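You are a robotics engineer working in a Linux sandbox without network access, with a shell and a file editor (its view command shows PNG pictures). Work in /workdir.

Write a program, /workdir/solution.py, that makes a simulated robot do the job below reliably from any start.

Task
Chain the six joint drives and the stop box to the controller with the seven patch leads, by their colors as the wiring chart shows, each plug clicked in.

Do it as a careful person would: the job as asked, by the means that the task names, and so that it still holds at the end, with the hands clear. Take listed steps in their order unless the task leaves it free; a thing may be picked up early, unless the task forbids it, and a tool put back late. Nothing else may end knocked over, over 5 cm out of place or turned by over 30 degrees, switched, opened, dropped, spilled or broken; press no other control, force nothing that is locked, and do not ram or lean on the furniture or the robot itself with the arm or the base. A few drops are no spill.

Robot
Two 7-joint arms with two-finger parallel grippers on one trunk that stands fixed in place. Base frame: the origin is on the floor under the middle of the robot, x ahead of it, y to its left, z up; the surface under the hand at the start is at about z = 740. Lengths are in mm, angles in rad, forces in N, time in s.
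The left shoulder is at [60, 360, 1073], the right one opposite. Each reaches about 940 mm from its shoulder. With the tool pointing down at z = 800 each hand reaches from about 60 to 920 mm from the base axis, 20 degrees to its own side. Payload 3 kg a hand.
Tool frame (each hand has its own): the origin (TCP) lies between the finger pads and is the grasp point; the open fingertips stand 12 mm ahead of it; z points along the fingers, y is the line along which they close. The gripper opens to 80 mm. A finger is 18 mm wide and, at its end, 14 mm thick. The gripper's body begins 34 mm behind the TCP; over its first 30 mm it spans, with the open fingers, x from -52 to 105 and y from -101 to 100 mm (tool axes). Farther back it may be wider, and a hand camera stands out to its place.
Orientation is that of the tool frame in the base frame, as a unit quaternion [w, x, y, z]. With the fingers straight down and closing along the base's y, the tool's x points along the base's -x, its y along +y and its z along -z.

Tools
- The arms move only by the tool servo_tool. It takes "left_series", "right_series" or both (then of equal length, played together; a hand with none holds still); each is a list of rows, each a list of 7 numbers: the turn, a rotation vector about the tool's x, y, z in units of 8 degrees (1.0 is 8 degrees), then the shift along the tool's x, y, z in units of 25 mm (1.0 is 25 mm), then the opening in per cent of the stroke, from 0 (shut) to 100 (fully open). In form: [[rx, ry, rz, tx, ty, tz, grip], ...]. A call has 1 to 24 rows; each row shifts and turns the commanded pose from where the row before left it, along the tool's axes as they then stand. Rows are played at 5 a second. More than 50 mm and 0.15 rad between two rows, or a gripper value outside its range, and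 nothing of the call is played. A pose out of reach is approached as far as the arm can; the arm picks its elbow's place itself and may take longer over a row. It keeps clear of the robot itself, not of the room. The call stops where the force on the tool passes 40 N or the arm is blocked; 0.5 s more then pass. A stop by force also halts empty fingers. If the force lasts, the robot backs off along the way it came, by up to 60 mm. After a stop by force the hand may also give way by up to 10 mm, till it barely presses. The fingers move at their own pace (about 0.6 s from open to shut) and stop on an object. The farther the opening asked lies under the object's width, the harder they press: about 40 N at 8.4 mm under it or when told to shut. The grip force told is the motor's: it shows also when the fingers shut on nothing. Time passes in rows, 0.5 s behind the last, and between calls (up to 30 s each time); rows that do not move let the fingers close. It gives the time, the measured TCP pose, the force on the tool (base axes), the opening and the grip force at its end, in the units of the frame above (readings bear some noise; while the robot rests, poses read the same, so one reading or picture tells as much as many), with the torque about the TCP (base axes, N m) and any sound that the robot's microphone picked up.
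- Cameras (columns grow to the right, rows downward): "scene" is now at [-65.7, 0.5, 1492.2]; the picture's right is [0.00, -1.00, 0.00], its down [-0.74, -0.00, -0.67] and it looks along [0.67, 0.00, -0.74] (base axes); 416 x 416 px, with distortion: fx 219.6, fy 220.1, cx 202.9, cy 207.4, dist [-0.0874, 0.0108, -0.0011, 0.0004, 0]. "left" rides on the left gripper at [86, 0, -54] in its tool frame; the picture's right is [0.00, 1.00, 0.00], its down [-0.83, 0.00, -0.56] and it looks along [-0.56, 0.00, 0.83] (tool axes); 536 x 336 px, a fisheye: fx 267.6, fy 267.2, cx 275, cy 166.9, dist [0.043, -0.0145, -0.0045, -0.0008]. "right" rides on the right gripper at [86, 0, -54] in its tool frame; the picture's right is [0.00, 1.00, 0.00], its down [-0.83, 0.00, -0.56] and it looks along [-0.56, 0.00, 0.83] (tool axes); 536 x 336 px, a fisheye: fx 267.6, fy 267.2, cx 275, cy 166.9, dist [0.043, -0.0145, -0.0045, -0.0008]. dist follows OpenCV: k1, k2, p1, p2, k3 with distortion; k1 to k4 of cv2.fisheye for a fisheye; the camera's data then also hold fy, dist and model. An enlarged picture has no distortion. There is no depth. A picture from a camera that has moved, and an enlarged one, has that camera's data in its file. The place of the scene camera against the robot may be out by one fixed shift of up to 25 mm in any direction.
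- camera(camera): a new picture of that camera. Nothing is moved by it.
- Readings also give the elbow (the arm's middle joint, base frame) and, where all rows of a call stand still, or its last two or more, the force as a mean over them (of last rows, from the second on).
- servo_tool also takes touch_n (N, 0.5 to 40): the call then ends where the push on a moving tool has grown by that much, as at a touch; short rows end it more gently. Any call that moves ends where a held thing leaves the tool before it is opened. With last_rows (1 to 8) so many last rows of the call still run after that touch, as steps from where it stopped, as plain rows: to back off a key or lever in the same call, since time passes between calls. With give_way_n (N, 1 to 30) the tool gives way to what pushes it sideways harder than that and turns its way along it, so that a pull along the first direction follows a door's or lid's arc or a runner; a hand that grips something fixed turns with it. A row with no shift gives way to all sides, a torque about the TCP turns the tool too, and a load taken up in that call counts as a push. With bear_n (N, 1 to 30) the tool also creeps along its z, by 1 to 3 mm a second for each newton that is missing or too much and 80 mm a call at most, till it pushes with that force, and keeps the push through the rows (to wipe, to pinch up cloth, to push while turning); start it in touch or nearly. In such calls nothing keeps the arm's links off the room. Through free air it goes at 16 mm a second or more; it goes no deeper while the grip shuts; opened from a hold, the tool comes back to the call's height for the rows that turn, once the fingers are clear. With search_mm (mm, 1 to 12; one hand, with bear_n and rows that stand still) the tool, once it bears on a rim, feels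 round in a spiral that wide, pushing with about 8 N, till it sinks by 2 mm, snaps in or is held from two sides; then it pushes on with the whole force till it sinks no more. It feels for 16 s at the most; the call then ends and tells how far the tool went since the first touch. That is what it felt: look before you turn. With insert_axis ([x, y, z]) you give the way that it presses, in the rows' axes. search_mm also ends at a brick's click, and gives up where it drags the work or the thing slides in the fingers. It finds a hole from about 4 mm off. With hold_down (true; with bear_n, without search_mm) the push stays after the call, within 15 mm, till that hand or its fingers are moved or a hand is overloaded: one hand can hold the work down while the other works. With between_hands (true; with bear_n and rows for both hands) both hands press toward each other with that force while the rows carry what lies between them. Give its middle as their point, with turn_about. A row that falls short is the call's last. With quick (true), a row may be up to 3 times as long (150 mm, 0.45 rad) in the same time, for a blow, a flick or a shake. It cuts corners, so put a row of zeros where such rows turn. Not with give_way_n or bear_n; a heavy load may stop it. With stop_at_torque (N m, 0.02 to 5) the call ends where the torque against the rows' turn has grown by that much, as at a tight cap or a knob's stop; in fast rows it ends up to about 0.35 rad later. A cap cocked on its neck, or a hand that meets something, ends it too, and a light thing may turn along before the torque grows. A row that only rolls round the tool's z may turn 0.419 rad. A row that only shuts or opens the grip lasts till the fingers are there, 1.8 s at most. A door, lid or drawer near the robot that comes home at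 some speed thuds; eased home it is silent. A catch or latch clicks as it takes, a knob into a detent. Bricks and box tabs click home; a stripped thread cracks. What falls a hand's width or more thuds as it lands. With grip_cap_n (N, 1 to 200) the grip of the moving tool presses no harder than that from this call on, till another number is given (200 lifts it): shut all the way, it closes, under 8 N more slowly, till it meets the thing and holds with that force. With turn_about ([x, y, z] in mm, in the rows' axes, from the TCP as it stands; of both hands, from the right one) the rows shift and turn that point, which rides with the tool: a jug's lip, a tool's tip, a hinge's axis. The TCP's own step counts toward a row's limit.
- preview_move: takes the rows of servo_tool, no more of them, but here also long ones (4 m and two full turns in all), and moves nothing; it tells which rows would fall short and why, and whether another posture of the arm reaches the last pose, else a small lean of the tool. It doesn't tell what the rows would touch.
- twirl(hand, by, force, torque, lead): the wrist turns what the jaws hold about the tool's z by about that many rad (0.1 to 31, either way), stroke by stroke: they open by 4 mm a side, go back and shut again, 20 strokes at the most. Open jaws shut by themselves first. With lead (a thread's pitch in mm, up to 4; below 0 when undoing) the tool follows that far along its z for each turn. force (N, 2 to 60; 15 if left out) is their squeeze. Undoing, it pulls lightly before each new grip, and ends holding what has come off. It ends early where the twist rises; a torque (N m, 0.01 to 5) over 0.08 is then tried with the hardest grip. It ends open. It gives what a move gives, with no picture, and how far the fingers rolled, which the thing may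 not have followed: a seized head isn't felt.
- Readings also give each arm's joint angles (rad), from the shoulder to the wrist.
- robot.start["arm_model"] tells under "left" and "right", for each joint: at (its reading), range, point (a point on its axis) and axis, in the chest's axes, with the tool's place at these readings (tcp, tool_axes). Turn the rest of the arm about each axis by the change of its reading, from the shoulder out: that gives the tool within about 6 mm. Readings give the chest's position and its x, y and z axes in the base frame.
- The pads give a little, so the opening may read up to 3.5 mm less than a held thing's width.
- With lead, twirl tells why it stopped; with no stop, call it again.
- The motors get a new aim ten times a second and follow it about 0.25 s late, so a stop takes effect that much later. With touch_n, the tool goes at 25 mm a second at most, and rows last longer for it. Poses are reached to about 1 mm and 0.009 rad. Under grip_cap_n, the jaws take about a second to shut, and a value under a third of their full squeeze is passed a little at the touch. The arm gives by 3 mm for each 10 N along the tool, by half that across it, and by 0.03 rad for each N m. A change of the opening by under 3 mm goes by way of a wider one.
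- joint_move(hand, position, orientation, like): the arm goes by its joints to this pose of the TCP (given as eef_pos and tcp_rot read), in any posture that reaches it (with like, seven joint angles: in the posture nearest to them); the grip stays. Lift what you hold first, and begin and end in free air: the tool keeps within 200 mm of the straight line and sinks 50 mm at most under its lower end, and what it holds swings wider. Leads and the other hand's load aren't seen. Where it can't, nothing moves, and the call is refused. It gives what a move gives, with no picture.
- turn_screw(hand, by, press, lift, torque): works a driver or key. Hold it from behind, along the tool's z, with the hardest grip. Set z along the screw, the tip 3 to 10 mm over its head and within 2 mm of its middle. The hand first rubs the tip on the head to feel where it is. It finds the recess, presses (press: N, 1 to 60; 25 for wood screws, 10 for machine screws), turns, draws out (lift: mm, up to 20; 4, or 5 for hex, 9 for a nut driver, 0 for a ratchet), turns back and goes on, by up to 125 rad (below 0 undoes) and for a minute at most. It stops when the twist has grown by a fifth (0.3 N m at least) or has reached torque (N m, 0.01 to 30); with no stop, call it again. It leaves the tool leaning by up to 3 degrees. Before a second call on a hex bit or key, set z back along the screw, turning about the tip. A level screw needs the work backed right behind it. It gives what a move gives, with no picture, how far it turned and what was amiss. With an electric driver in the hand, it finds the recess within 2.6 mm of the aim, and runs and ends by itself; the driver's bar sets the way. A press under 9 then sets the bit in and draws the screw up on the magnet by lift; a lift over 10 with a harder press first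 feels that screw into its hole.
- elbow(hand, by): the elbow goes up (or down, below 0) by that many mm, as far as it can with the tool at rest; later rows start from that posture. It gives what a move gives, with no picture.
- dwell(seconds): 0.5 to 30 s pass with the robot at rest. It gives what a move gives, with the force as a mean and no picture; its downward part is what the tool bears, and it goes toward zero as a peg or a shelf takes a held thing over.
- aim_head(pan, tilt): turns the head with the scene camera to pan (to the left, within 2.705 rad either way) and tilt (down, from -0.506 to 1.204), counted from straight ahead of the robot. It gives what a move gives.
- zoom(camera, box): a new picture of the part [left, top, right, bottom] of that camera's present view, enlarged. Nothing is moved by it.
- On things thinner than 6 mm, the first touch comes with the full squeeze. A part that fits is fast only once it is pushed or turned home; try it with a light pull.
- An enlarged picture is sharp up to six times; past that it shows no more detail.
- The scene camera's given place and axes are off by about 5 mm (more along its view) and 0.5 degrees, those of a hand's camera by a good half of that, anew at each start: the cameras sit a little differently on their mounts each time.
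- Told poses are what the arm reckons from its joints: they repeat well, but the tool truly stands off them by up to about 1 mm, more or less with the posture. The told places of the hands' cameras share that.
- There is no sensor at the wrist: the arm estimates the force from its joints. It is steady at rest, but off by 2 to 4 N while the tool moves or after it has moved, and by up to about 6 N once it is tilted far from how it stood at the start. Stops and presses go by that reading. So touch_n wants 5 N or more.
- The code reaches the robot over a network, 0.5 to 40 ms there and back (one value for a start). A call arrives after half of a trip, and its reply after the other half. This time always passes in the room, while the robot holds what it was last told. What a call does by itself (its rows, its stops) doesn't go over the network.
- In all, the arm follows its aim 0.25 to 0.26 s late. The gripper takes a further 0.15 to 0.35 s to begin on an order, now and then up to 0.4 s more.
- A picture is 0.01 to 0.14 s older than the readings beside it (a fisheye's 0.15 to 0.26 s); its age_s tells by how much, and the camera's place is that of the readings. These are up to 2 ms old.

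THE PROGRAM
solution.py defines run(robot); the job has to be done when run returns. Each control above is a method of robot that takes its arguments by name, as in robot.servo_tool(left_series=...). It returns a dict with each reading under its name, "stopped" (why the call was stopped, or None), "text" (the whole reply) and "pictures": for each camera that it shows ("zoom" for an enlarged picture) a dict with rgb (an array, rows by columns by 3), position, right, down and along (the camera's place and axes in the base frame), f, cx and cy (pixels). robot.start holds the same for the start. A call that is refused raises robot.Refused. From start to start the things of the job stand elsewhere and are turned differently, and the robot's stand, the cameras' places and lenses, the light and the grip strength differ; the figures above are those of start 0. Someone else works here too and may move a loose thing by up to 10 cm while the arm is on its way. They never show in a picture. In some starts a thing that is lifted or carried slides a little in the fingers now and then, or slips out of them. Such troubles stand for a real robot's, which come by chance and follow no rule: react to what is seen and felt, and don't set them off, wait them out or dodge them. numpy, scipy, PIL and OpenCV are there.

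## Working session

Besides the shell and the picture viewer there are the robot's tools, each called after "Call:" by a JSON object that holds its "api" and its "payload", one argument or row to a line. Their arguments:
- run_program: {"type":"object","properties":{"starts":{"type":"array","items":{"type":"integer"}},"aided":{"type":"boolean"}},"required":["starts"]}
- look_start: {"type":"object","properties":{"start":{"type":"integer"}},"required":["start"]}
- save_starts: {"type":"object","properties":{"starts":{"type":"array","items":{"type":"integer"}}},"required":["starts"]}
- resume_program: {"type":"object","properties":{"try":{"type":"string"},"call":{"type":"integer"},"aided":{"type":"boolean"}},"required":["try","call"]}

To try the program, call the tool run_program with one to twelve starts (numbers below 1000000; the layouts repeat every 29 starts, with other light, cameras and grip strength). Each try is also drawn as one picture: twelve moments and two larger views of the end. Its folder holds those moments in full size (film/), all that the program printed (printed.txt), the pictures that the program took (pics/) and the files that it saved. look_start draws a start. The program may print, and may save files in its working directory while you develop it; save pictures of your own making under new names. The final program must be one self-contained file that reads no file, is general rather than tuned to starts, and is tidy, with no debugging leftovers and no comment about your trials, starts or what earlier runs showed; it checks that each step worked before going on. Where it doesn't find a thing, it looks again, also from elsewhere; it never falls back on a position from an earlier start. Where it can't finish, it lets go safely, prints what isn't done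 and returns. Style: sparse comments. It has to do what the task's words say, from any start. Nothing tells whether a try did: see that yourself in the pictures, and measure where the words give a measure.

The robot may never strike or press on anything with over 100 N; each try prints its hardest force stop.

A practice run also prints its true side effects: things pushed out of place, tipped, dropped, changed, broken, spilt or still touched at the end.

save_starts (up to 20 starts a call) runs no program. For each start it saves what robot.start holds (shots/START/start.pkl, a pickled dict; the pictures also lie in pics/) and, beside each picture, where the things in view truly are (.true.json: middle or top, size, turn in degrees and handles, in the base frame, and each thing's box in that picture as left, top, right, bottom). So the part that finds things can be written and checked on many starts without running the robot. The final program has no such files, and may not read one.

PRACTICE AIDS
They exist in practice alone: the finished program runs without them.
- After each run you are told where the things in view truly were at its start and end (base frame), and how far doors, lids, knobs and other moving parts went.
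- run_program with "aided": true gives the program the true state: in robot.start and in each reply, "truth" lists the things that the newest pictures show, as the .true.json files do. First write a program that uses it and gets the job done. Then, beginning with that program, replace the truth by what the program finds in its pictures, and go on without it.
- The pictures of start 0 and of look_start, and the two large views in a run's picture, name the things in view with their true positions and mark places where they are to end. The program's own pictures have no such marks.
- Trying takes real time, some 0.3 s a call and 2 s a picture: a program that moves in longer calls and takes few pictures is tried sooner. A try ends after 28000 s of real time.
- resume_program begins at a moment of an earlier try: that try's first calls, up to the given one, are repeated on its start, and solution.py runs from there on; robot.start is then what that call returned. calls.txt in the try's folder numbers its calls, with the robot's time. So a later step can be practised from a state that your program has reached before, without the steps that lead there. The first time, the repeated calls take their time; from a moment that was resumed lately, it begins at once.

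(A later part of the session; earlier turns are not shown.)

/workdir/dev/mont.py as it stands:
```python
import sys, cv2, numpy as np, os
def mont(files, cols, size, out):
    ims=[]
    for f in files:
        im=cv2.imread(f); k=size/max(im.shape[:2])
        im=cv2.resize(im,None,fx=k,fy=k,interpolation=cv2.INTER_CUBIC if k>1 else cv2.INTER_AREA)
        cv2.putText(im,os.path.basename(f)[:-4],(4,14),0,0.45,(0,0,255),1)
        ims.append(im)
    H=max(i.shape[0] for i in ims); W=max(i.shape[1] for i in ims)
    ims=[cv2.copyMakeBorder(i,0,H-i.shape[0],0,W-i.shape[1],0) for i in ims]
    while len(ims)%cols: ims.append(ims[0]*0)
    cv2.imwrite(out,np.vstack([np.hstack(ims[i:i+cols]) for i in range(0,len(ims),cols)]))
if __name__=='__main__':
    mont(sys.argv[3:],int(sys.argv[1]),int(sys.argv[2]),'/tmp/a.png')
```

```bash
cd /workdir; grep -vE "\] (left|right) (at|opening)|\] view" runs/011_start0/log.txt | cut -c1-230
```

```text
[  15.5] right mount [ 86.91   1.11 -58.24] told [ 87.1   -0.43 -54.1 ] True
[  23.1] left mount [ 88.56  -0.91 -58.87] told [ 86.8   0.2 -53.9] True
[  25.2] rail [790.89 363.15 789.69] 0.00 0.98 15
[  30.3] survey 8 y1?(-79,44,24) b2(-142,-80,1) y2(-75,-267,9) r2(-149,-293,-4) b2(-130,-389,4) y2(-213,-475,28) b2(-69,-631,-23) over: []
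[  30.3] PARK blue left [-141.81  -79.8   -44.7 ] 1.26 -> [-185.   -88.   -44.7]
[  37.0] fit 9 q 1.00 world [650.62 282.88 745.13] ypr [ 2.5  -0.84 -0.18] ('truth', [652.0, 282.0, 747.0], 3.0, 90)
[  37.0] grip plan 0.00 [646.62 282.69 755.37] 34 room 2.49
[  56.5] survey 11 y1?(-79,43,25) b2(-186,-88,0) y2(-75,-268,9) r2(-150,-293,-4) b2(-130,-389,3) y2(-213,-475,28) b2(-69,-631,-22) over: []
[  56.5] PARK yellow left [-79.12  42.99 -44.7 ] 25.17 -> [-215.  -184.   -44.7]
[  63.5] fit 12 q 1.00 world [712.51 405.15 745.46] ypr [23.56 -2.01 -0.44] ('truth', [714.0, 405.0, 747.0], 24.0, 90)
[  63.5] grip plan 0.00 [708.84 403.54 755.62] 34 room 2.74
[  76.8] left STOP stopped in row 3 (left hand): the force on the tool changed by as much as was asked; the commanded pose now lies on the row's line, as far along as the tool got [572.8 177.6 755.9] [ 0.1  1.2 -0.4]
[  85.1] survey 14 b2(-186,-92,-2) y2(-217,-184,1) y2(-75,-267,9) r2(-149,-293,-4) b2(-130,-389,4) y2(-212,-475,28) b2(-69,-631,-23) over: []
[  85.1] LEAD 0 red left [-149.24 -292.73  -44.7 ] -4.22
[  91.1] sockets 0 [0, 1, 2] 3 [0.63 0.13 0.15]
[  94.5] fit 16 q 0.98 world [643.21  70.83 745.35] ypr [-7.54 -2.35 -0.  ] ('truth', [644.0, 70.0, 747.0], -7.0, 90)
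[  94.5] grip plan 2.00 [639.25  71.35 758.29] 34 room 5.41
[ 104.8] peek [726.6 363.8 904.4] [('r', [733.0, 363.0, 892.0], -91.0, 89)]
[ 107.0] fit 17 q 0.97 world [731.65 363.83 790.4 ] ypr [-0.57  0.86 -0.49] ('truth', [733.0, 363.0, 791.0], 0.0, 89)
[ 107.0] held [-0.51  0.24 13.44] lean 28.93 room 4.54
[ 116.2] PUSH 0 reached [ 1.19 -0.57  2.98] heard snap went [[12.7, -1.0, 4.3]] stopped in row 10 (left hand): it sank and bears again, or is held from two sides; the commanded pose is now the measured one F [-7.11  0.3   0.21] w 
[ 120.1] fit 18 q 1.00 world [739.98 279.29 751.03] ypr [-35.95  18.11   5.64] ('truth', [742.0, 277.0, 751.0], -37.0, 73)
[ 120.1] second 1 plug [-51.09 -83.75 -38.66] cost 2.00 tcp [-49.36 -85.   -34.4 ] room 2.36
[ 127.4] fit 19 q 0.99 world [741.3  295.64 800.46] ypr [-1.51 16.29  0.28] ('truth', [742.0, 295.0, 801.0], -2.0, 70)
[ 127.4] held [7.32 0.14 9.76] lean 57.79 room 8.03
[ 129.9] TROUBLE the left hand did not arrive (out of reach)
[ 135.3] sockets 1 [1, 2, 3] 3 [ 0.47  0.17 -0.46]
[ 136.6] fit 21 q 1.00 world [766.68 309.68 750.76] ypr [ 4.17 11.7  16.71] ('truth', [769.0, 309.0, 751.0], 1.0, 79)
[ 136.6] second 1 plug [-24.33 -53.42 -38.93] cost 5.00 tcp [-26.54 -53.58 -34.4 ] room 2.36
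[ 143.9] fit 22 q 1.00 world [732.13 297.65 790.57] ypr [ 0.88  1.65 -0.19] ('truth', [733.0, 297.0, 792.0], 1.0, 88)
[ 143.9] held [ 0.73 -0.1  11.96] lean 43.06 room 5.87
[ 150.2] PUSH 1 reached [ 1.19 -0.51  1.62] heard snap went [[11.3, -0.5, 1.5]] stopped in row 10 (left hand): it sank and bears again, or is held from two sides; the commanded pose is now the measured one F [-6.38 -0.05  0.94] w 
[ 158.5] survey 24 y2?(-67,46,152) b2(-186,-92,-3) y2(-217,-184,2) b2(-130,-389,3) y2(-213,-475,28) b2(-69,-631,-23) over: []
[ 158.5] LEAD 1 blue left [-129.65 -388.78  -44.7 ] 3.25
[ 164.9] sockets 2 [2, 3, 4] 3 [ 0.17 -0.35  0.34]
[ 168.2] fit 26 q 1.00 world [662.39 -24.56 744.72] ypr [ 2.75 -0.66  0.48] ('truth', [664.0, -26.0, 747.0], 3.0, 90)
[ 168.2] grip plan 0.00 [658.39 -24.76 755.29] 34 room 2.41
[ 178.4] peek [727.5 249.8 904.4] [('b', [732.0, 250.0, 897.0], -89.0, 90)]
[ 180.5] fit 27 q 1.00 world [730.81 250.77 791.84] ypr [ 0.5  -0.29 -0.16] ('truth', [732.0, 250.0, 792.0], 1.0, 90)
[ 180.5] held [ 0.01 -0.02  8.9 ] lean 29.16 room 3.23
[ 186.5] PUSH 2 reached [ 2.03 -0.31  2.04] heard snap went [[11.3, -0.4, 1.6]] stopped in row 10 (left hand): it sank and bears again, or is held from two sides; the commanded pose is now the measured one F [-8.7   1.18  1.61] w 
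[ 190.4] fit 28 q 1.00 world [740.66 168.88 750.91] ypr [-33.78  16.74  10.66] ('truth', [742.0, 166.0, 752.0], -36.0, 75)
[ 190.4] second 3 plug [-50.65 -81.16 -38.77] cost 2.00 tcp [ -49.11 -195.2   -34.4 ] room 2.36
[ 197.7] fit 29 q 0.97 world [741.28 197.66 797.57] ypr [-0.77 16.19  0.2 ] ('truth', [742.0, 197.0, 798.0], -1.0, 73)
[ 197.7] held [ 6.12  0.05 11.24] lean 58.32 room 8.51
[ 200.1] TROUBLE the left hand did not arrive (out of reach)
[ 205.5] sockets 3 [3, 4, 5] 3 [0.32 0.25 0.37]
[ 206.8] fit 31 q 1.00 world [757.73 188.62 750.93] ypr [-5.31 10.82 18.02] ('truth', [760.0, 188.0, 751.0], -8.0, 80)
[ 206.8] second 3 plug [-33.54 -61.45 -38.76] cost 2.00 tcp [ -32.96 -174.51  -34.4 ] room 2.36
[ 214.3] fit 32 q 1.00 world [738.02 197.8  792.68] ypr [0.25 3.47 0.13] ('truth', [739.0, 197.0, 794.0], 0.0, 87)
[ 214.3] held [ 2.71 -0.01 13.76] lean 46.40 room 9.47
[ 221.6] PUSH 3 reached [ 1.39 -0.76  1.11] heard snap went [[5.9, -0.2, 0.5]] stopped in row 10 (left hand): it sank and bears again, or is held from two sides; the commanded pose is now the measured one F [-7.13 -0.22  0.27] w 1
[ 229.9] survey 34 y2?(-67,47,152) b2(-186,-92,-2) y2(-217,-184,2) y2(-213,-475,28) b2(-69,-631,-23) over: []
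[ 229.9] LEAD 2 blue left [-186.2   -92.15  -44.7 ] -1.81
[ 236.1] sockets 4 [4, 5, 6] 3 [0.35 0.11 0.26]
[ 238.8] fit 36 q 1.00 world [606.51 269.81 745.13] ypr [-4.18 -1.93 -0.4 ] ('truth', [608.0, 268.0, 747.0], -4.0, 90)
[ 238.8] grip plan 0.00 [602.52 270.09 755.3 ] 34 room 2.42
[ 248.2] peek [727.8 156.9 902.9] [('b', [733.0, 157.0, 895.0], -91.0, 88)]
[ 250.3] fit 37 q 0.98 world [731.47 157.55 790.12] ypr [-0.98  1.04  0.4 ] ('truth', [732.0, 157.0, 790.0], -1.0, 88)
[ 250.3] held [0.71 0.03 9.32] lean 29.10 room 3.29
[ 258.7] PUSH 4 reached [ 1.35 -1.16  2.58] heard snap went [[12.7, -1.0, 4.4]] stopped in row 10 (left hand): it sank and bears again, or is held from two sides; the commanded pose is now the measured one F [-7.77  0.37  0.14] w 
[ 262.7] fit 38 q 0.98 world [750.91  82.33 751.04] ypr [-25.55  18.98   5.93] ('truth', [752.0, 80.0, 751.0], -27.0, 73)
[ 262.7] second 5 plug [-40.59 -74.73 -38.65] cost 2.00 tcp [ -38.51 -281.73  -34.4 ] room 2.36
[ 270.2] fit 39 q 0.99 world [744.19 110.96 794.76] ypr [-0.51  8.43  0.26] ('truth', [745.0, 110.0, 796.0], 0.0, 82)
[ 270.2] held [ 5.91  0.09 14.22] lean 50.39 room 10.14
[ 277.5] PUSH 5 reached [ 0.19  0.43 -0.16] heard snap went [[5.9, 0.3, 0.0]] stopped in row 10 (left hand): it sank and bears again, or is held from two sides; the commanded pose is now the measured one F [-6.51  1.41 -1.52] w 15
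[ 286.0] survey 41 y2?(-67,47,152) b2?(-40,-174,-0) y2(-216,-188,-0) y2(-213,-475,28) b2(-69,-631,-23) over: []
[ 286.0] LEAD 3 blue right [ -69.15 -630.94  -44.7 ] -22.50
[ 291.7] sockets 6 [6, 7, 8] 3 [ 0.09 -1.68  1.45]
[ 295.1] fit 43 q 0.98 world [ 722.58 -267.36  745.49] ypr [-21.54  -1.07   0.89] ('truth', [724.0, -267.0, 747.0], -22.0, 90)
[ 295.1] grip plan 0.00 [ 718.86 -265.9   755.72] 34 room 2.84
[ 305.8] peek [723.4  68.8 902.2] [('b', [730.0, 69.0, 894.0], -91.0, 89)]
[ 307.9] fit 44 q 0.99 world [728.57  67.02 790.25] ypr [-0.63  0.23  0.07] ('truth', [730.0, 68.0, 791.0], -1.0, 89)
[ 307.9] held [ 2.01  0.05 10.4 ] lean 28.95 room 5.04
[ 315.2] PUSH 6 reached [1.15 0.96 0.73] heard snap went [[12.9, 1.6, 3.3]] stopped in row 10 (right hand): it sank and bears again, or is held from two sides; the commanded pose is now the measured one F [-5.78 -1.35 -1.16] w 15.
[ 319.1] fit 45 q 0.98 world [748.71  -7.75 751.83] ypr [-26.18  16.96  10.55] ('truth', [750.0, -7.0, 752.0], -29.0, 74)
[ 319.1] second 7 plug [-42.98 -78.8  -37.86] cost 2.00 tcp [ -41.27 -371.65  -34.4 ] room 2.36
[ 326.4] fit 46 q 0.96 world [745.58  22.4  797.86] ypr [-1.07  5.78  0.  ] ('truth', [747.0, 23.0, 799.0], -1.0, 84)
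[ 326.4] held [10.17  0.24 13.63] lean 47.44 room 10.04
[ 333.2] PUSH 7 reached [ 0.04  0.33 -0.31] heard snap went [[5.8, 0.0, -0.2]] stopped in row 10 (right hand): it sank and bears again, or is held from two sides; the commanded pose is now the measured one F [-5.2  -2.32 -1.21] w 
[ 341.2] survey 48 y2?(-67,47,152) b2?(-40,-173,0) y2(-216,-188,-1) y2(-213,-475,28) over: []
[ 341.2] LEAD 4 yellow right [-216.31 -187.73  -44.7 ] -1.25
[ 346.9] sockets 8 [8, 9, 10] 3 [-0.58 -1.56  0.9 ]
[ 350.0] fit 50 q 1.00 world [577.58 172.21 745.43] ypr [-0.09 -2.37 -0.17] ('truth', [579.0, 173.0, 747.0], 0.0, 90)
[ 350.0] grip plan 0.00 [573.58 172.2  755.56] 34 room 2.68
[ 360.3] peek [727.6 -16.9 904.4] [('y', [732.0, -17.0, 896.0], -90.0, 88)]
[ 362.4] fit 51 q 0.98 world [730.69 -17.65 791.72] ypr [ 0.04  1.46 -0.01] ('truth', [732.0, -16.0, 792.0], 0.0, 88)
[ 362.4] held [ 0.33 -0.01  9.29] lean 29.30 room 4.62
[ 368.2] PUSH 8 reached [1.84 1.03 1.42] heard snap went [[11.3, 0.3, 1.3]] stopped in row 10 (right hand): it sank and bears again, or is held from two sides; the commanded pose is now the measured one F [-5.65 -2.11 -0.52] w 15.
[ 371.9] fit 52 q 0.98 world [746.47 -96.07 751.59] ypr [-28.78  16.02  10.71] ('truth', [748.0, -95.0, 751.0], -31.0, 75)
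[ 371.9] second 9 plug [-45.42 -81.12 -38.1 ] cost 2.00 tcp [ -43.92 -459.95  -34.4 ] room 2.36
[ 379.6] fit 53 q 0.97 world [737.73 -62.24 796.8 ] ypr [ 0.94  4.92 -0.25] ('truth', [739.0, -61.0, 798.0], 1.0, 84)
[ 379.6] held [ 3.22 -0.08  8.82] lean 46.67 room 5.14
[ 386.8] PUSH 9 reached [-0.07  0.12  0.04] heard snap went [[5.9, 0.1, -0.1]] stopped in row 10 (right hand): it sank and bears again, or is held from two sides; the commanded pose is now the measured one F [-5.79 -1.78 -1.27] w 
[ 394.5] survey 55 y2?(-67,48,151) y2(-213,-474,28) over: []
[ 394.5] LEAD 5 yellow right [-212.98 -474.48  -44.7 ] 27.74
[ 399.8] sockets 10 [10, 11, 12] 3 [-0.69 -1.45  1.05]
[ 402.4] fit 57 q 1.00 world [ 580.04 -112.06  745.25] ypr [26.93 -2.9   0.71]
[ 402.4] grip plan 0.00 [ 576.48 -113.88  755.34] 34 room 2.46
[ 412.9] TROUBLE the right hand did not arrive (out of reach)
[ 417.1] TROUBLE the right hand did not arrive (out of reach)
```

```bash
cd /workdir; tail -32 runs/011_start0/log.txt | grep -E "right|TROUBLE" | cut -c1-220; grep "\] view" runs/011_start0/log.txt | awk 'NR%6==0' | cut -c1-100; python3 dev/mont.py 2 700 $(ls runs/011_start0/survey*.png | sed -n '1p;3p;5p;7p;9p;$p')
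```

```text
[ 389.2] right at [756.4  -61.33 840.8 ] err [ 1.2  -0.37 -1.  ] [0. 0. 0.] F [ 3.3 -0.2 -3.3] w 28.30 j [ 0.8   0.91 -0.57  1.61 -1.24 -0.02 -1.29] 
[ 390.7] right at [ 696.4   -61.33 1009.69] err [ 0.6  -0.47 -1.19] [ 0.05 -0.   -0.11] F [ 1.7 -0.9 -2.9] w 28.30 j [ 0.74  0.37 -0.37  1.96 -1.13  0.21 -1.64] 
[ 392.6] right at [ 521.99 -142.44 1124.69] err [ 0.31  0.14 -0.49] [ 0.11 -0.1  -0.09] F [ 0.76 -1.55 -2.4 ] w 80.10 j [ 0.72 -0.32 -0.22  2.37 -0.35  0.77 -2.44] 
[ 394.5] view 55 right tcp-told [-1.58 -0.86 -0.2 ] f 320
[ 394.5] LEAD 5 yellow right [-212.98 -474.48  -44.7 ] 27.74
[ 399.8] right at [ 661.95 -126.13  839.69] err [ 1.05  0.53 -0.09] [ 0.15 -0.06 -0.19] F [ 1.5  -1.05 -1.95] w 80.10 j [ 0.64  0.62 -0.36  1.9  -2.02  0.07 -0.73] 
[ 399.8] view 56 right tcp-told [-1.62 -1.17 -0.52] f 486
[ 402.4] right at [ 520.25 -161.82  854.69] err [ 0.55  0.02 -0.09] [-0.18  0.04  0.03] F [ 1.7  -0.84 -2.1 ] w 34.60 j [-0.09  0.36  0.33  2.27 -2.38 -0.04 -1.04] 
[ 402.4] view 57 right tcp-told [-1.38 -1.5  -0.11] f 513
[ 404.4] right at [ 576.48 -113.88  781.34] err [ 0.32 -0.02 -0.54] [-0.04 -0.08 -0.02] F [ 2.9 -1.5 -2.9] w 34.60 j [ 0.07  0.65  0.23  2.   -2.26  0.02 -1.14] 
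[ 406.1] right at [ 576.48 -113.88  755.34] err [ 0.92  0.68 -0.04] [-0.07 -0.07  0.09] F [ 2.3 -1.3 -2.2] w 34.60 j [ 0.03  0.73  0.28  1.98 -2.33  0.07 -1.1 ] 
[ 407.4] right opening 0 w 15.10 F [ 1.69 -1.03 -2.52] None
[ 408.1] right at [ 576.48 -113.88  767.34] err [ 0.82  0.38 -0.34] [-0.18 -0.13  0.08] F [ 2.4 -0.7 -2.4] w 15.10 j [ 0.05  0.69  0.26  1.99 -2.29  0.05 -1.12] 
[ 410.6] right at [ 576.48 -113.88  904.69] err [ 0.62  0.28 -1.59] [-0.09  0.04  0.08] F [ 1.9 -1.9 -1.2] w 15.10 j [ 0.88  0.47 -0.67  2.03 -2.04 -0.39 -1.1 ] 
[ 412.9] right at [ 727.85 -102.44  904.69] err [-53.95  -3.46  -0.69] [ 4.73  1.21 -8.53] F [ 1.2 -1.  -1.7] w 15.10 j [ 0.69  0.77 -0.41  1.37 -2.85 -0.57  0.07] 
[ 412.9] TROUBLE the right hand did not arrive (out of reach)
[ 414.2] right opening 28.10 w 28.10 F [ 1.28 -1.52 -1.24] None
[ 415.1] right at [ 653.9  -105.94  964.  ] err [ 11.    -0.36 -38.1 ] [-0.04  0.58 -0.02] F [ 0.8 -1.7 -1.8] w 28.10 j [ 0.72  0.72 -0.44  1.42 -2.86 -0.58  0.08] 
[ 415.9] right at [ 653.9  -105.94  964.  ] err [ 11.    -0.46 -38.2 ] [-0.04  0.47 -0.02] F [ 1.22 -2.02 -1.47] w 28.10 j [ 0.72  0.72 -0.44  1.42 -2.86 -0.58  0.08] 
[ 417.1] right at [ 593.9  -105.94 1009.69] err [ 10.7   -1.76 -38.79] [0.06 0.7  0.  ] F [ 1.4 -0.3 -1.1] w 28.10 j [ 1.02  0.54 -0.74  1.69 -2.72 -0.56 -0.03] 
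[ 417.1] TROUBLE the right hand did not arrive (out of reach)
[ 418.4] right opening 41.10 w 41.10 F [ 1.27  0.28 -0.57] None
[ 419.2] right at [ 584.6  -107.74 1030.9 ] err [ 14.7    0.34 -44.7 ] [0.21 0.16 0.04] F [ 1.6 -0.7 -2.1] w 41.10 j [ 0.99  0.48 -0.66  1.69 -2.85 -0.57  0.08] 
[ 419.9] right at [ 584.6  -107.74 1030.9 ] err [ 14.6    0.34 -44.8 ] [0.1  0.15 0.02] F [ 2.37 -0.4  -2.15] w 41.10 j [ 0.99  0.48 -0.66  1.69 -2.85 -0.57  0.08] 
[ 421.1] right at [ 521.99 -142.44 1124.69] err [  76.41   34.54 -138.09] [ 4.58  7.06 -8.7 ] F [ 1.6 -0.2 -2.1] w 80.10 j [ 0.99  0.48 -0.66  1.7  -2.85 -0.57  0.08] 
[  25.2] view 6 right tcp-told [-1.53 -1.49 -0.36] f 268
[  63.5] view 12 left tcp-told [-1.15  0.37 -0.62] f 513
[ 120.1] view 18 left tcp-told [-1.25  0.65 -0.22] f 502
[ 158.5] view 24 right tcp-told [-1.84 -1.13  0.18] f 320
[ 205.5] view 30 left tcp-told [-1.23  0.64 -0.44] f 486
[ 238.8] view 36 left tcp-told [-1.39  0.56 -0.43] f 513
[ 291.7] view 42 right tcp-told [-1.6  -1.25 -0.36] f 487
[ 341.2] view 48 right tcp-told [-1.47 -0.56 -0.3 ] f 320
[ 394.5] view 54 left tcp-told [-1.21  0.25 -0.12] f 320
```

View /tmp/a.png

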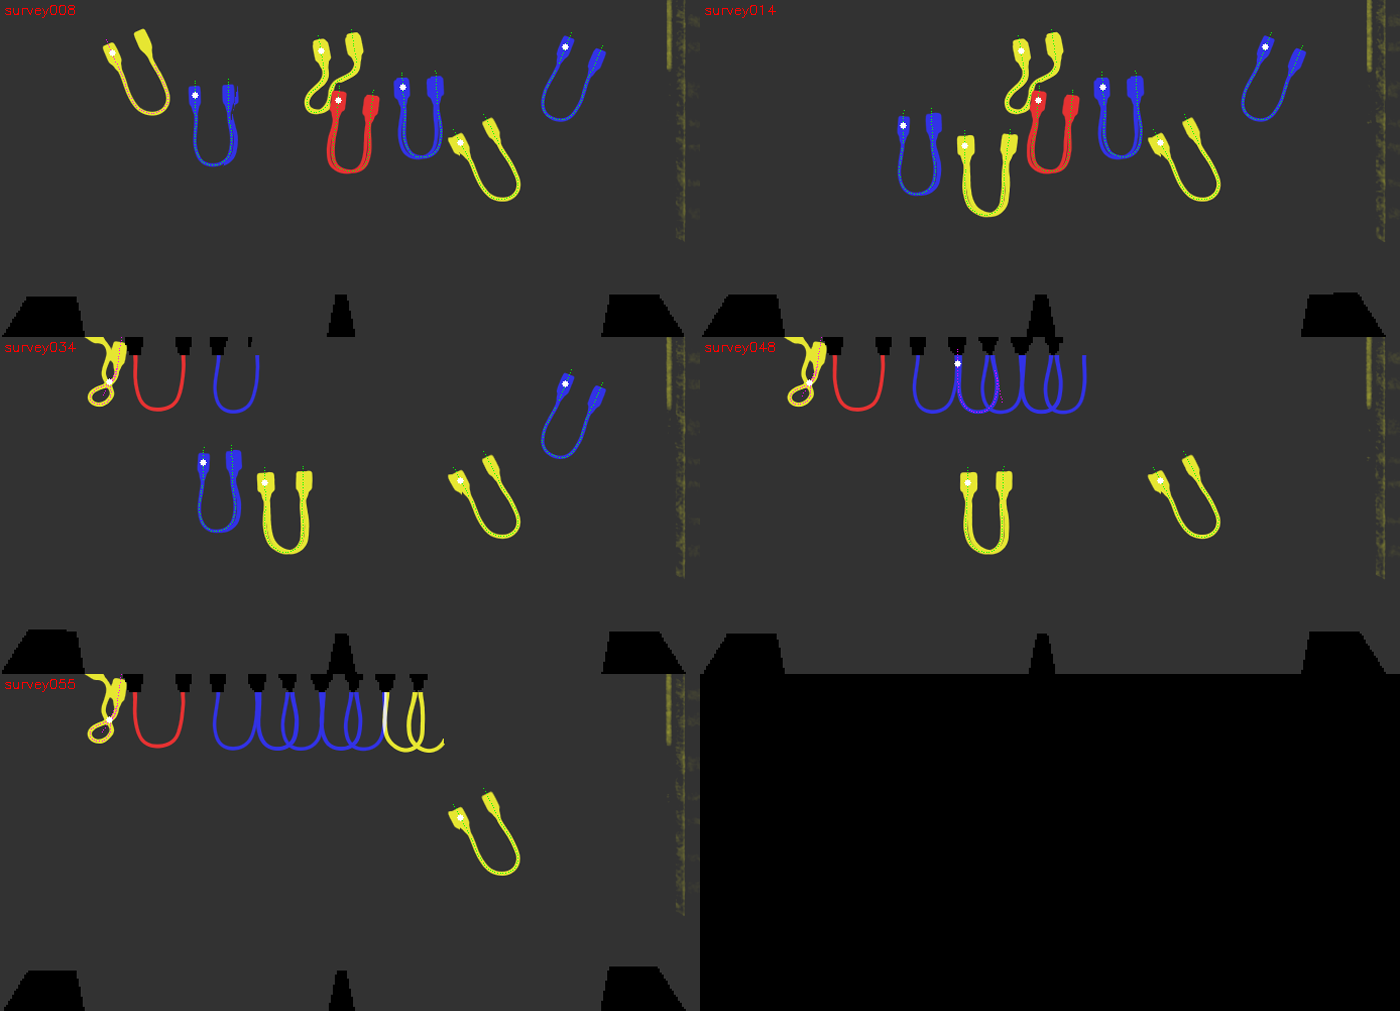

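```bash
cd /workdir; ls runs/011_start0/pics | grep png | tr '\n' ' ' | cut -c1-700; echo; sed -n '/\[  94.5\] view/,/\[ 107.0\] view/p' runs/011_start0/log.txt | cut -c1-170; python3 dev/mont.py 3 536 runs/011_start0/fit01[6789].jpg runs/011_start0/fit02[12].jpg
```

```text
000_left.png 000_right.png 000_scene.png 007_zoom.png 011_zoom.png 017_zoom.png 020_zoom.png 022_left.png 023_right.png 027_zoom.png 028_zoom.png 032_zoom.png 050_zoom.png 051_zoom.png 055_zoom.png 072_zoom.png 073_zoom.png 077_zoom.png 080_zoom.png 088_scene.png 090_zoom.png 098_zoom.png 105_zoom.png 112_zoom.png 114_zoom.png 121_zoom.png 132_zoom.png 133_zoom.png 137_zoom.png 139_zoom.png 147_scene.png 149_zoom.png 157_zoom.png 163_zoom.png 170_zoom.png 172_zoom.png 179_zoom.png 189_zoom.png 190_zoom.png 194_zoom.png 196_zoom.png 203_scene.png 205_zoom.png 213_zoom.png 219_zoom.png 229_zoom.png 230_zoom.png 233_zoom.png 236_zoom.png 243_scene.png 245_zoom.png 252_zoom.png 259_zoom.png 269_

[  94.5] view 16 left tcp-told [-1.18  0.52 -0.5 ] f 513
[  94.5] fit 16 q 0.98 world [643.21  70.83 745.35] ypr [-7.54 -2.35 -0.  ] ('truth', [644.0, 70.0, 747.0], -7.0, 90)
[  94.5] grip plan 2.00 [639.25  71.35 758.29] 34 room 5.41
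[  96.3] left at [639.25  71.35 784.29] err [-0.25  0.15 -0.39] [ 0.13  0.07 -0.14] F [ 0.2 -0.1  0.4] w 33.80 j [ 0.84  0.75 -0.39  2.1  -0.16 -0.14 -2.49] 
[  98.0] left at [639.25  71.35 758.29] err [-0.15  0.15 -0.59] [ 0.14  0.18 -0.14] F [-0.4 -0.3  1. ] w 33.80 j [ 0.84  0.82 -0.38  2.06 -0.16 -0.18 -2.47] 
[  99.3] left opening 0 w 15.30 F [-0.61 -1.29  2.35] None
[ 100.0] left at [639.25  71.35 770.29] err [-0.35  0.45 -0.79] [ 0.1   0.07 -0.03] F [-0.4 -0.4 -2.3] w 15.30 j [ 0.84  0.79 -0.39  2.08 -0.17 -0.16 -2.47] 
[ 101.7] left at [639.25  71.35 904.69] err [-0.65  0.55 -0.99] [0.07 0.07 0.08] F [ 0.6 -0.2 -0.4] w 15.30 j [ 0.9   0.45 -0.45  2.18 -0.18  0.06 -2.56] 
[ 104.8] left at [727.01 363.28 904.69] err [-0.41  0.52 -0.29] [-0.07  0.15 -0.17] F [-1.2  0.8 -1.5] w 15.30 j [-0.05  0.45  0.04  2.11 -0.07  0.09 -3.1 ] 
[ 104.8] peek [726.6 363.8 904.4] [('r', [733.0, 363.0, 892.0], -91.0, 89)]
[ 107.0] left at [727.01 363.28 803.65] err [-0.21  0.12 -1.15] [-0.07  0.15 -0.17] F [-0.08  1.23 -0.53] w 15.30 j [-0.03  0.69  0.01  2.05 -0.11 -0.08 -3.05] 
[ 107.0] view 17 left tcp-told [-1.03  0.67 -0.  ] f 633
```

View /tmp/a.png

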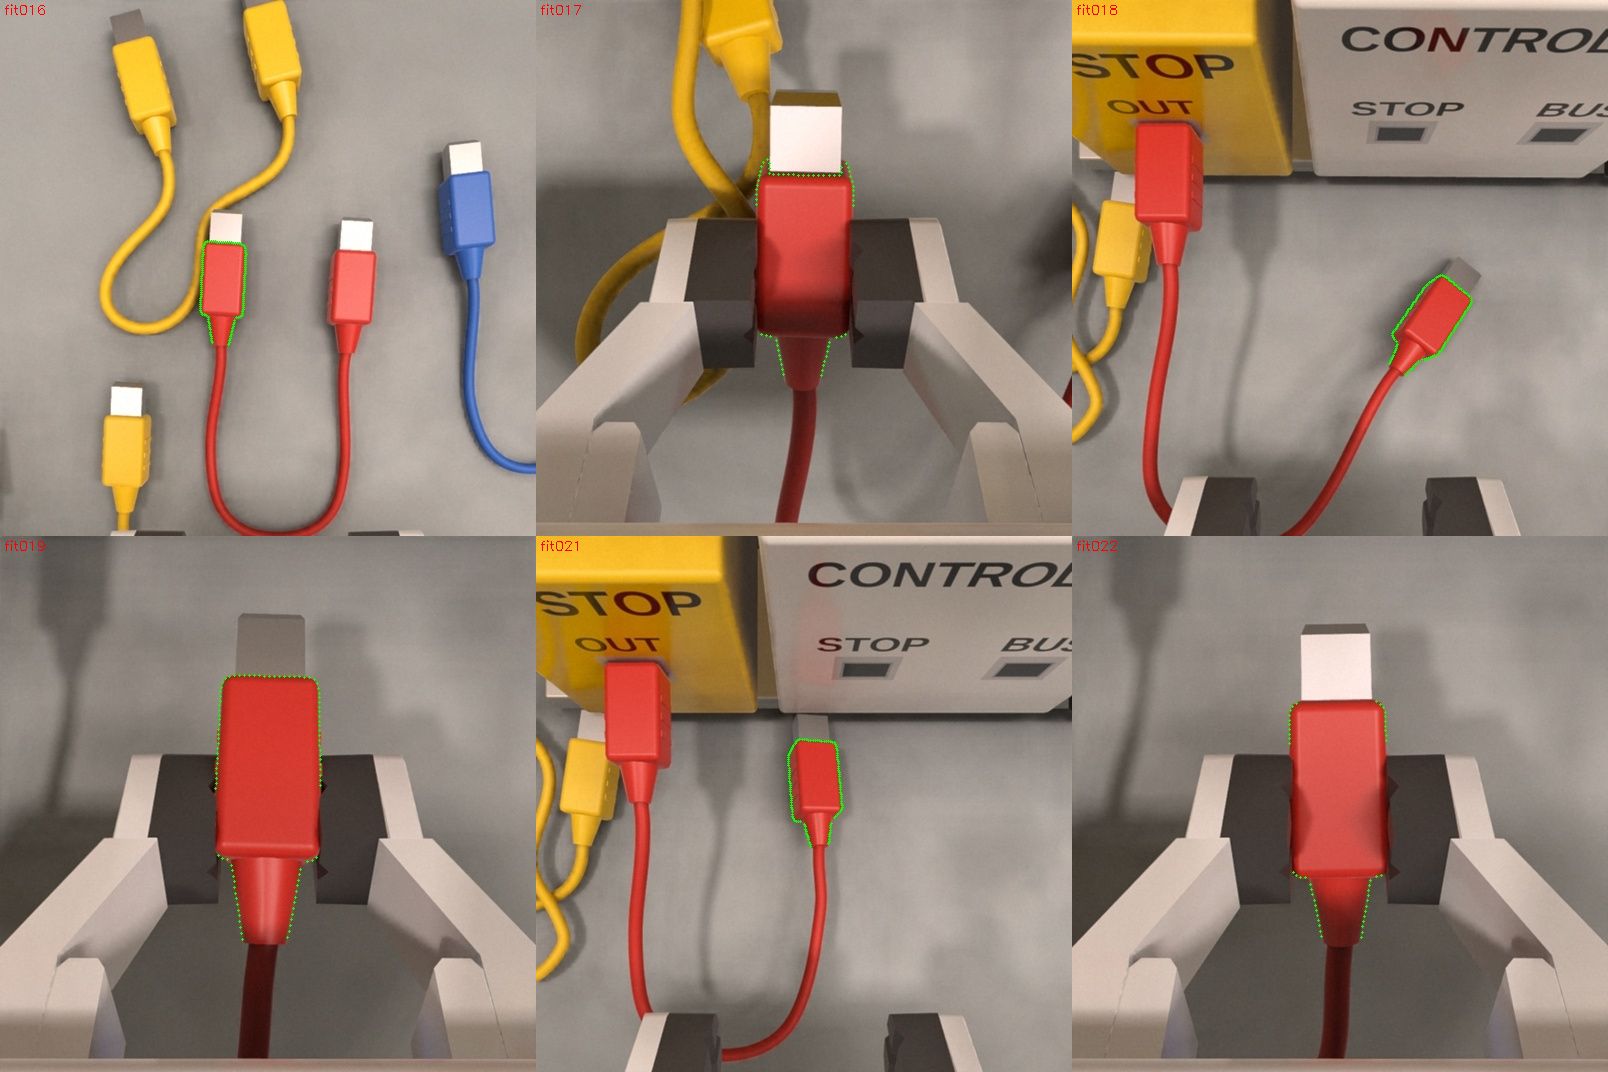

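```bash
cd /workdir
cat > dev/jl.py <<'EOF'
import sys,re
for l in open(sys.argv[1]+'/log.txt'):
    m=re.match(r'\[\s*([\d.]+)\] '+sys.argv[2]+r' at \[(.*?)\].* j \[(.*?)\]',l)
    if m and float(sys.argv[3])<=float(m.group(1))<=float(sys.argv[4]):
        print(m.group(1),' '.join('%.0f'%float(v) for v in m.group(2).split()),'|',' '.join('%.1f'%float(v) for v in m.group(3).split()))
EOF
python3 dev/jl.py runs/011_start0 right 0 50 | awk 'NR<14'; echo ...; python3 dev/jl.py runs/011_start0 right 280 400 | awk 'NR%2==0'; echo LEFT; python3 dev/jl.py runs/011_start0 left 0 135 | awk 'NR%3==1'
```

```text
9.8 560 -300 1050 | 0.3 -0.2 -0.2 2.5 -0.2 0.5 -2.9
11.3 620 -250 990 | 0.1 0.1 -0.1 2.3 -1.6 0.0 -1.5
12.0 620 -250 990 | 0.1 0.1 -0.1 2.3 -1.6 0.0 -1.5
13.1 620 -250 990 | 0.1 0.1 -0.1 2.3 -1.6 0.0 -1.5
14.4 620 -250 990 | 0.1 0.1 -0.1 2.3 -1.6 0.0 -1.5
15.5 620 -250 990 | 0.1 0.1 -0.1 2.3 -1.6 0.0 -1.5
17.4 620 -250 990 | 0.1 0.1 -0.1 2.3 -1.6 0.0 -1.5
30.3 522 -142 1125 | 0.5 -0.3 0.0 2.4 -0.2 0.8 -2.5
33.4 500 -480 1130 | 0.3 -0.6 -0.5 2.5 -0.3 0.8 -3.2
...
291.7 662 46 840 | 0.7 0.7 -0.1 1.7 -1.4 0.3 -1.3
296.9 719 -266 782 | 0.2 0.7 -0.2 1.9 -1.1 0.2 -1.5
300.8 694 -266 768 | 0.3 0.7 -0.3 1.9 -1.3 0.1 -1.4
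305.8 725 69 905 | 0.4 0.8 0.2 1.4 -0.8 0.6 -2.0
308.9 742 69 799 | 0.4 1.1 0.2 1.3 -0.9 0.5 -2.0
317.6 758 70 845 | 0.4 1.0 0.2 1.2 -0.8 0.6 -2.1
320.8 744 -9 781 | 0.6 1.0 -0.2 1.4 -1.4 0.1 -1.4
324.9 728 -9 757 | 0.6 1.0 -0.3 1.4 -1.5 0.0 -1.2
327.7 733 24 794 | 0.7 1.0 -0.3 1.4 -1.5 0.2 -1.2
335.6 748 25 838 | 0.7 0.9 -0.2 1.5 -1.4 0.2 -1.3
339.3 522 -142 1125 | 0.5 -0.3 -0.0 2.4 -0.3 0.8 -2.5
350.0 501 159 855 | 0.8 0.6 0.1 1.9 -1.0 0.6 -1.4
353.7 574 172 756 | 0.8 1.0 0.1 1.5 -1.0 0.5 -1.5
357.4 574 172 905 | 0.7 0.7 0.2 1.6 -0.9 0.7 -1.7
362.4 727 -17 801 | 0.4 0.9 0.1 1.6 -0.8 0.3 -2.0
364.5 756 -17 799 | 0.4 0.9 0.1 1.5 -0.8 0.4 -2.0
371.9 692 -65 840 | 0.5 0.7 -0.1 1.9 -1.1 0.2 -1.7
375.7 748 -97 755 | 0.9 1.2 -0.8 1.5 -1.1 -0.4 -1.3
379.6 730 -62 802 | 0.8 0.9 -0.5 1.7 -1.2 -0.0 -1.4
382.1 754 -61 796 | 0.9 1.1 -0.7 1.5 -1.3 -0.1 -1.1
390.7 696 -61 1010 | 0.7 0.4 -0.4 2.0 -1.1 0.2 -1.6
399.8 662 -126 840 | 0.6 0.6 -0.4 1.9 -2.0 0.1 -0.7
LEFT
4.9 560 300 1050 | 0.2 -0.2 -0.1 2.5 -0.1 0.5 -2.9
20.7 620 170 990 | 0.2 0.1 0.1 2.3 -1.5 0.2 -1.5
25.2 620 170 990 | 0.2 0.1 0.1 2.3 -1.5 0.2 -1.5
38.8 647 283 781 | 0.1 0.7 -0.1 2.0 -2.1 -0.0 -1.0
44.2 647 283 905 | 0.0 0.3 -0.0 2.3 -1.0 0.0 -2.0
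48.2 603 275 756 | -0.1 0.6 0.1 2.1 -2.3 0.1 -0.9
54.0 521 268 1125 | 0.4 -0.5 -0.2 2.5 -0.2 0.7 -2.8
67.1 709 404 756 | 0.2 0.8 -0.4 1.9 -1.1 -0.1 -1.6
74.1 592 179 816 | 0.4 0.5 -0.2 2.2 -1.6 0.0 -1.3
80.9 498 178 1010 | 0.4 -0.3 -0.1 2.7 -0.6 0.3 -2.2
94.5 565 59 855 | 1.2 0.5 -0.7 2.4 -0.1 -0.1 -2.4
100.0 639 71 770 | 0.8 0.8 -0.4 2.1 -0.2 -0.2 -2.5
107.0 727 363 804 | -0.0 0.7 0.0 2.0 -0.1 -0.1 -3.0
118.6 759 363 850 | 0.0 0.6 -0.0 2.0 -0.1 0.1 -3.1
123.5 742 278 755 | 0.5 1.0 -0.3 1.9 0.2 -0.4 -2.9
129.9 738 296 792 | 0.4 0.9 -0.3 2.0 0.0 -0.6 -2.9
```

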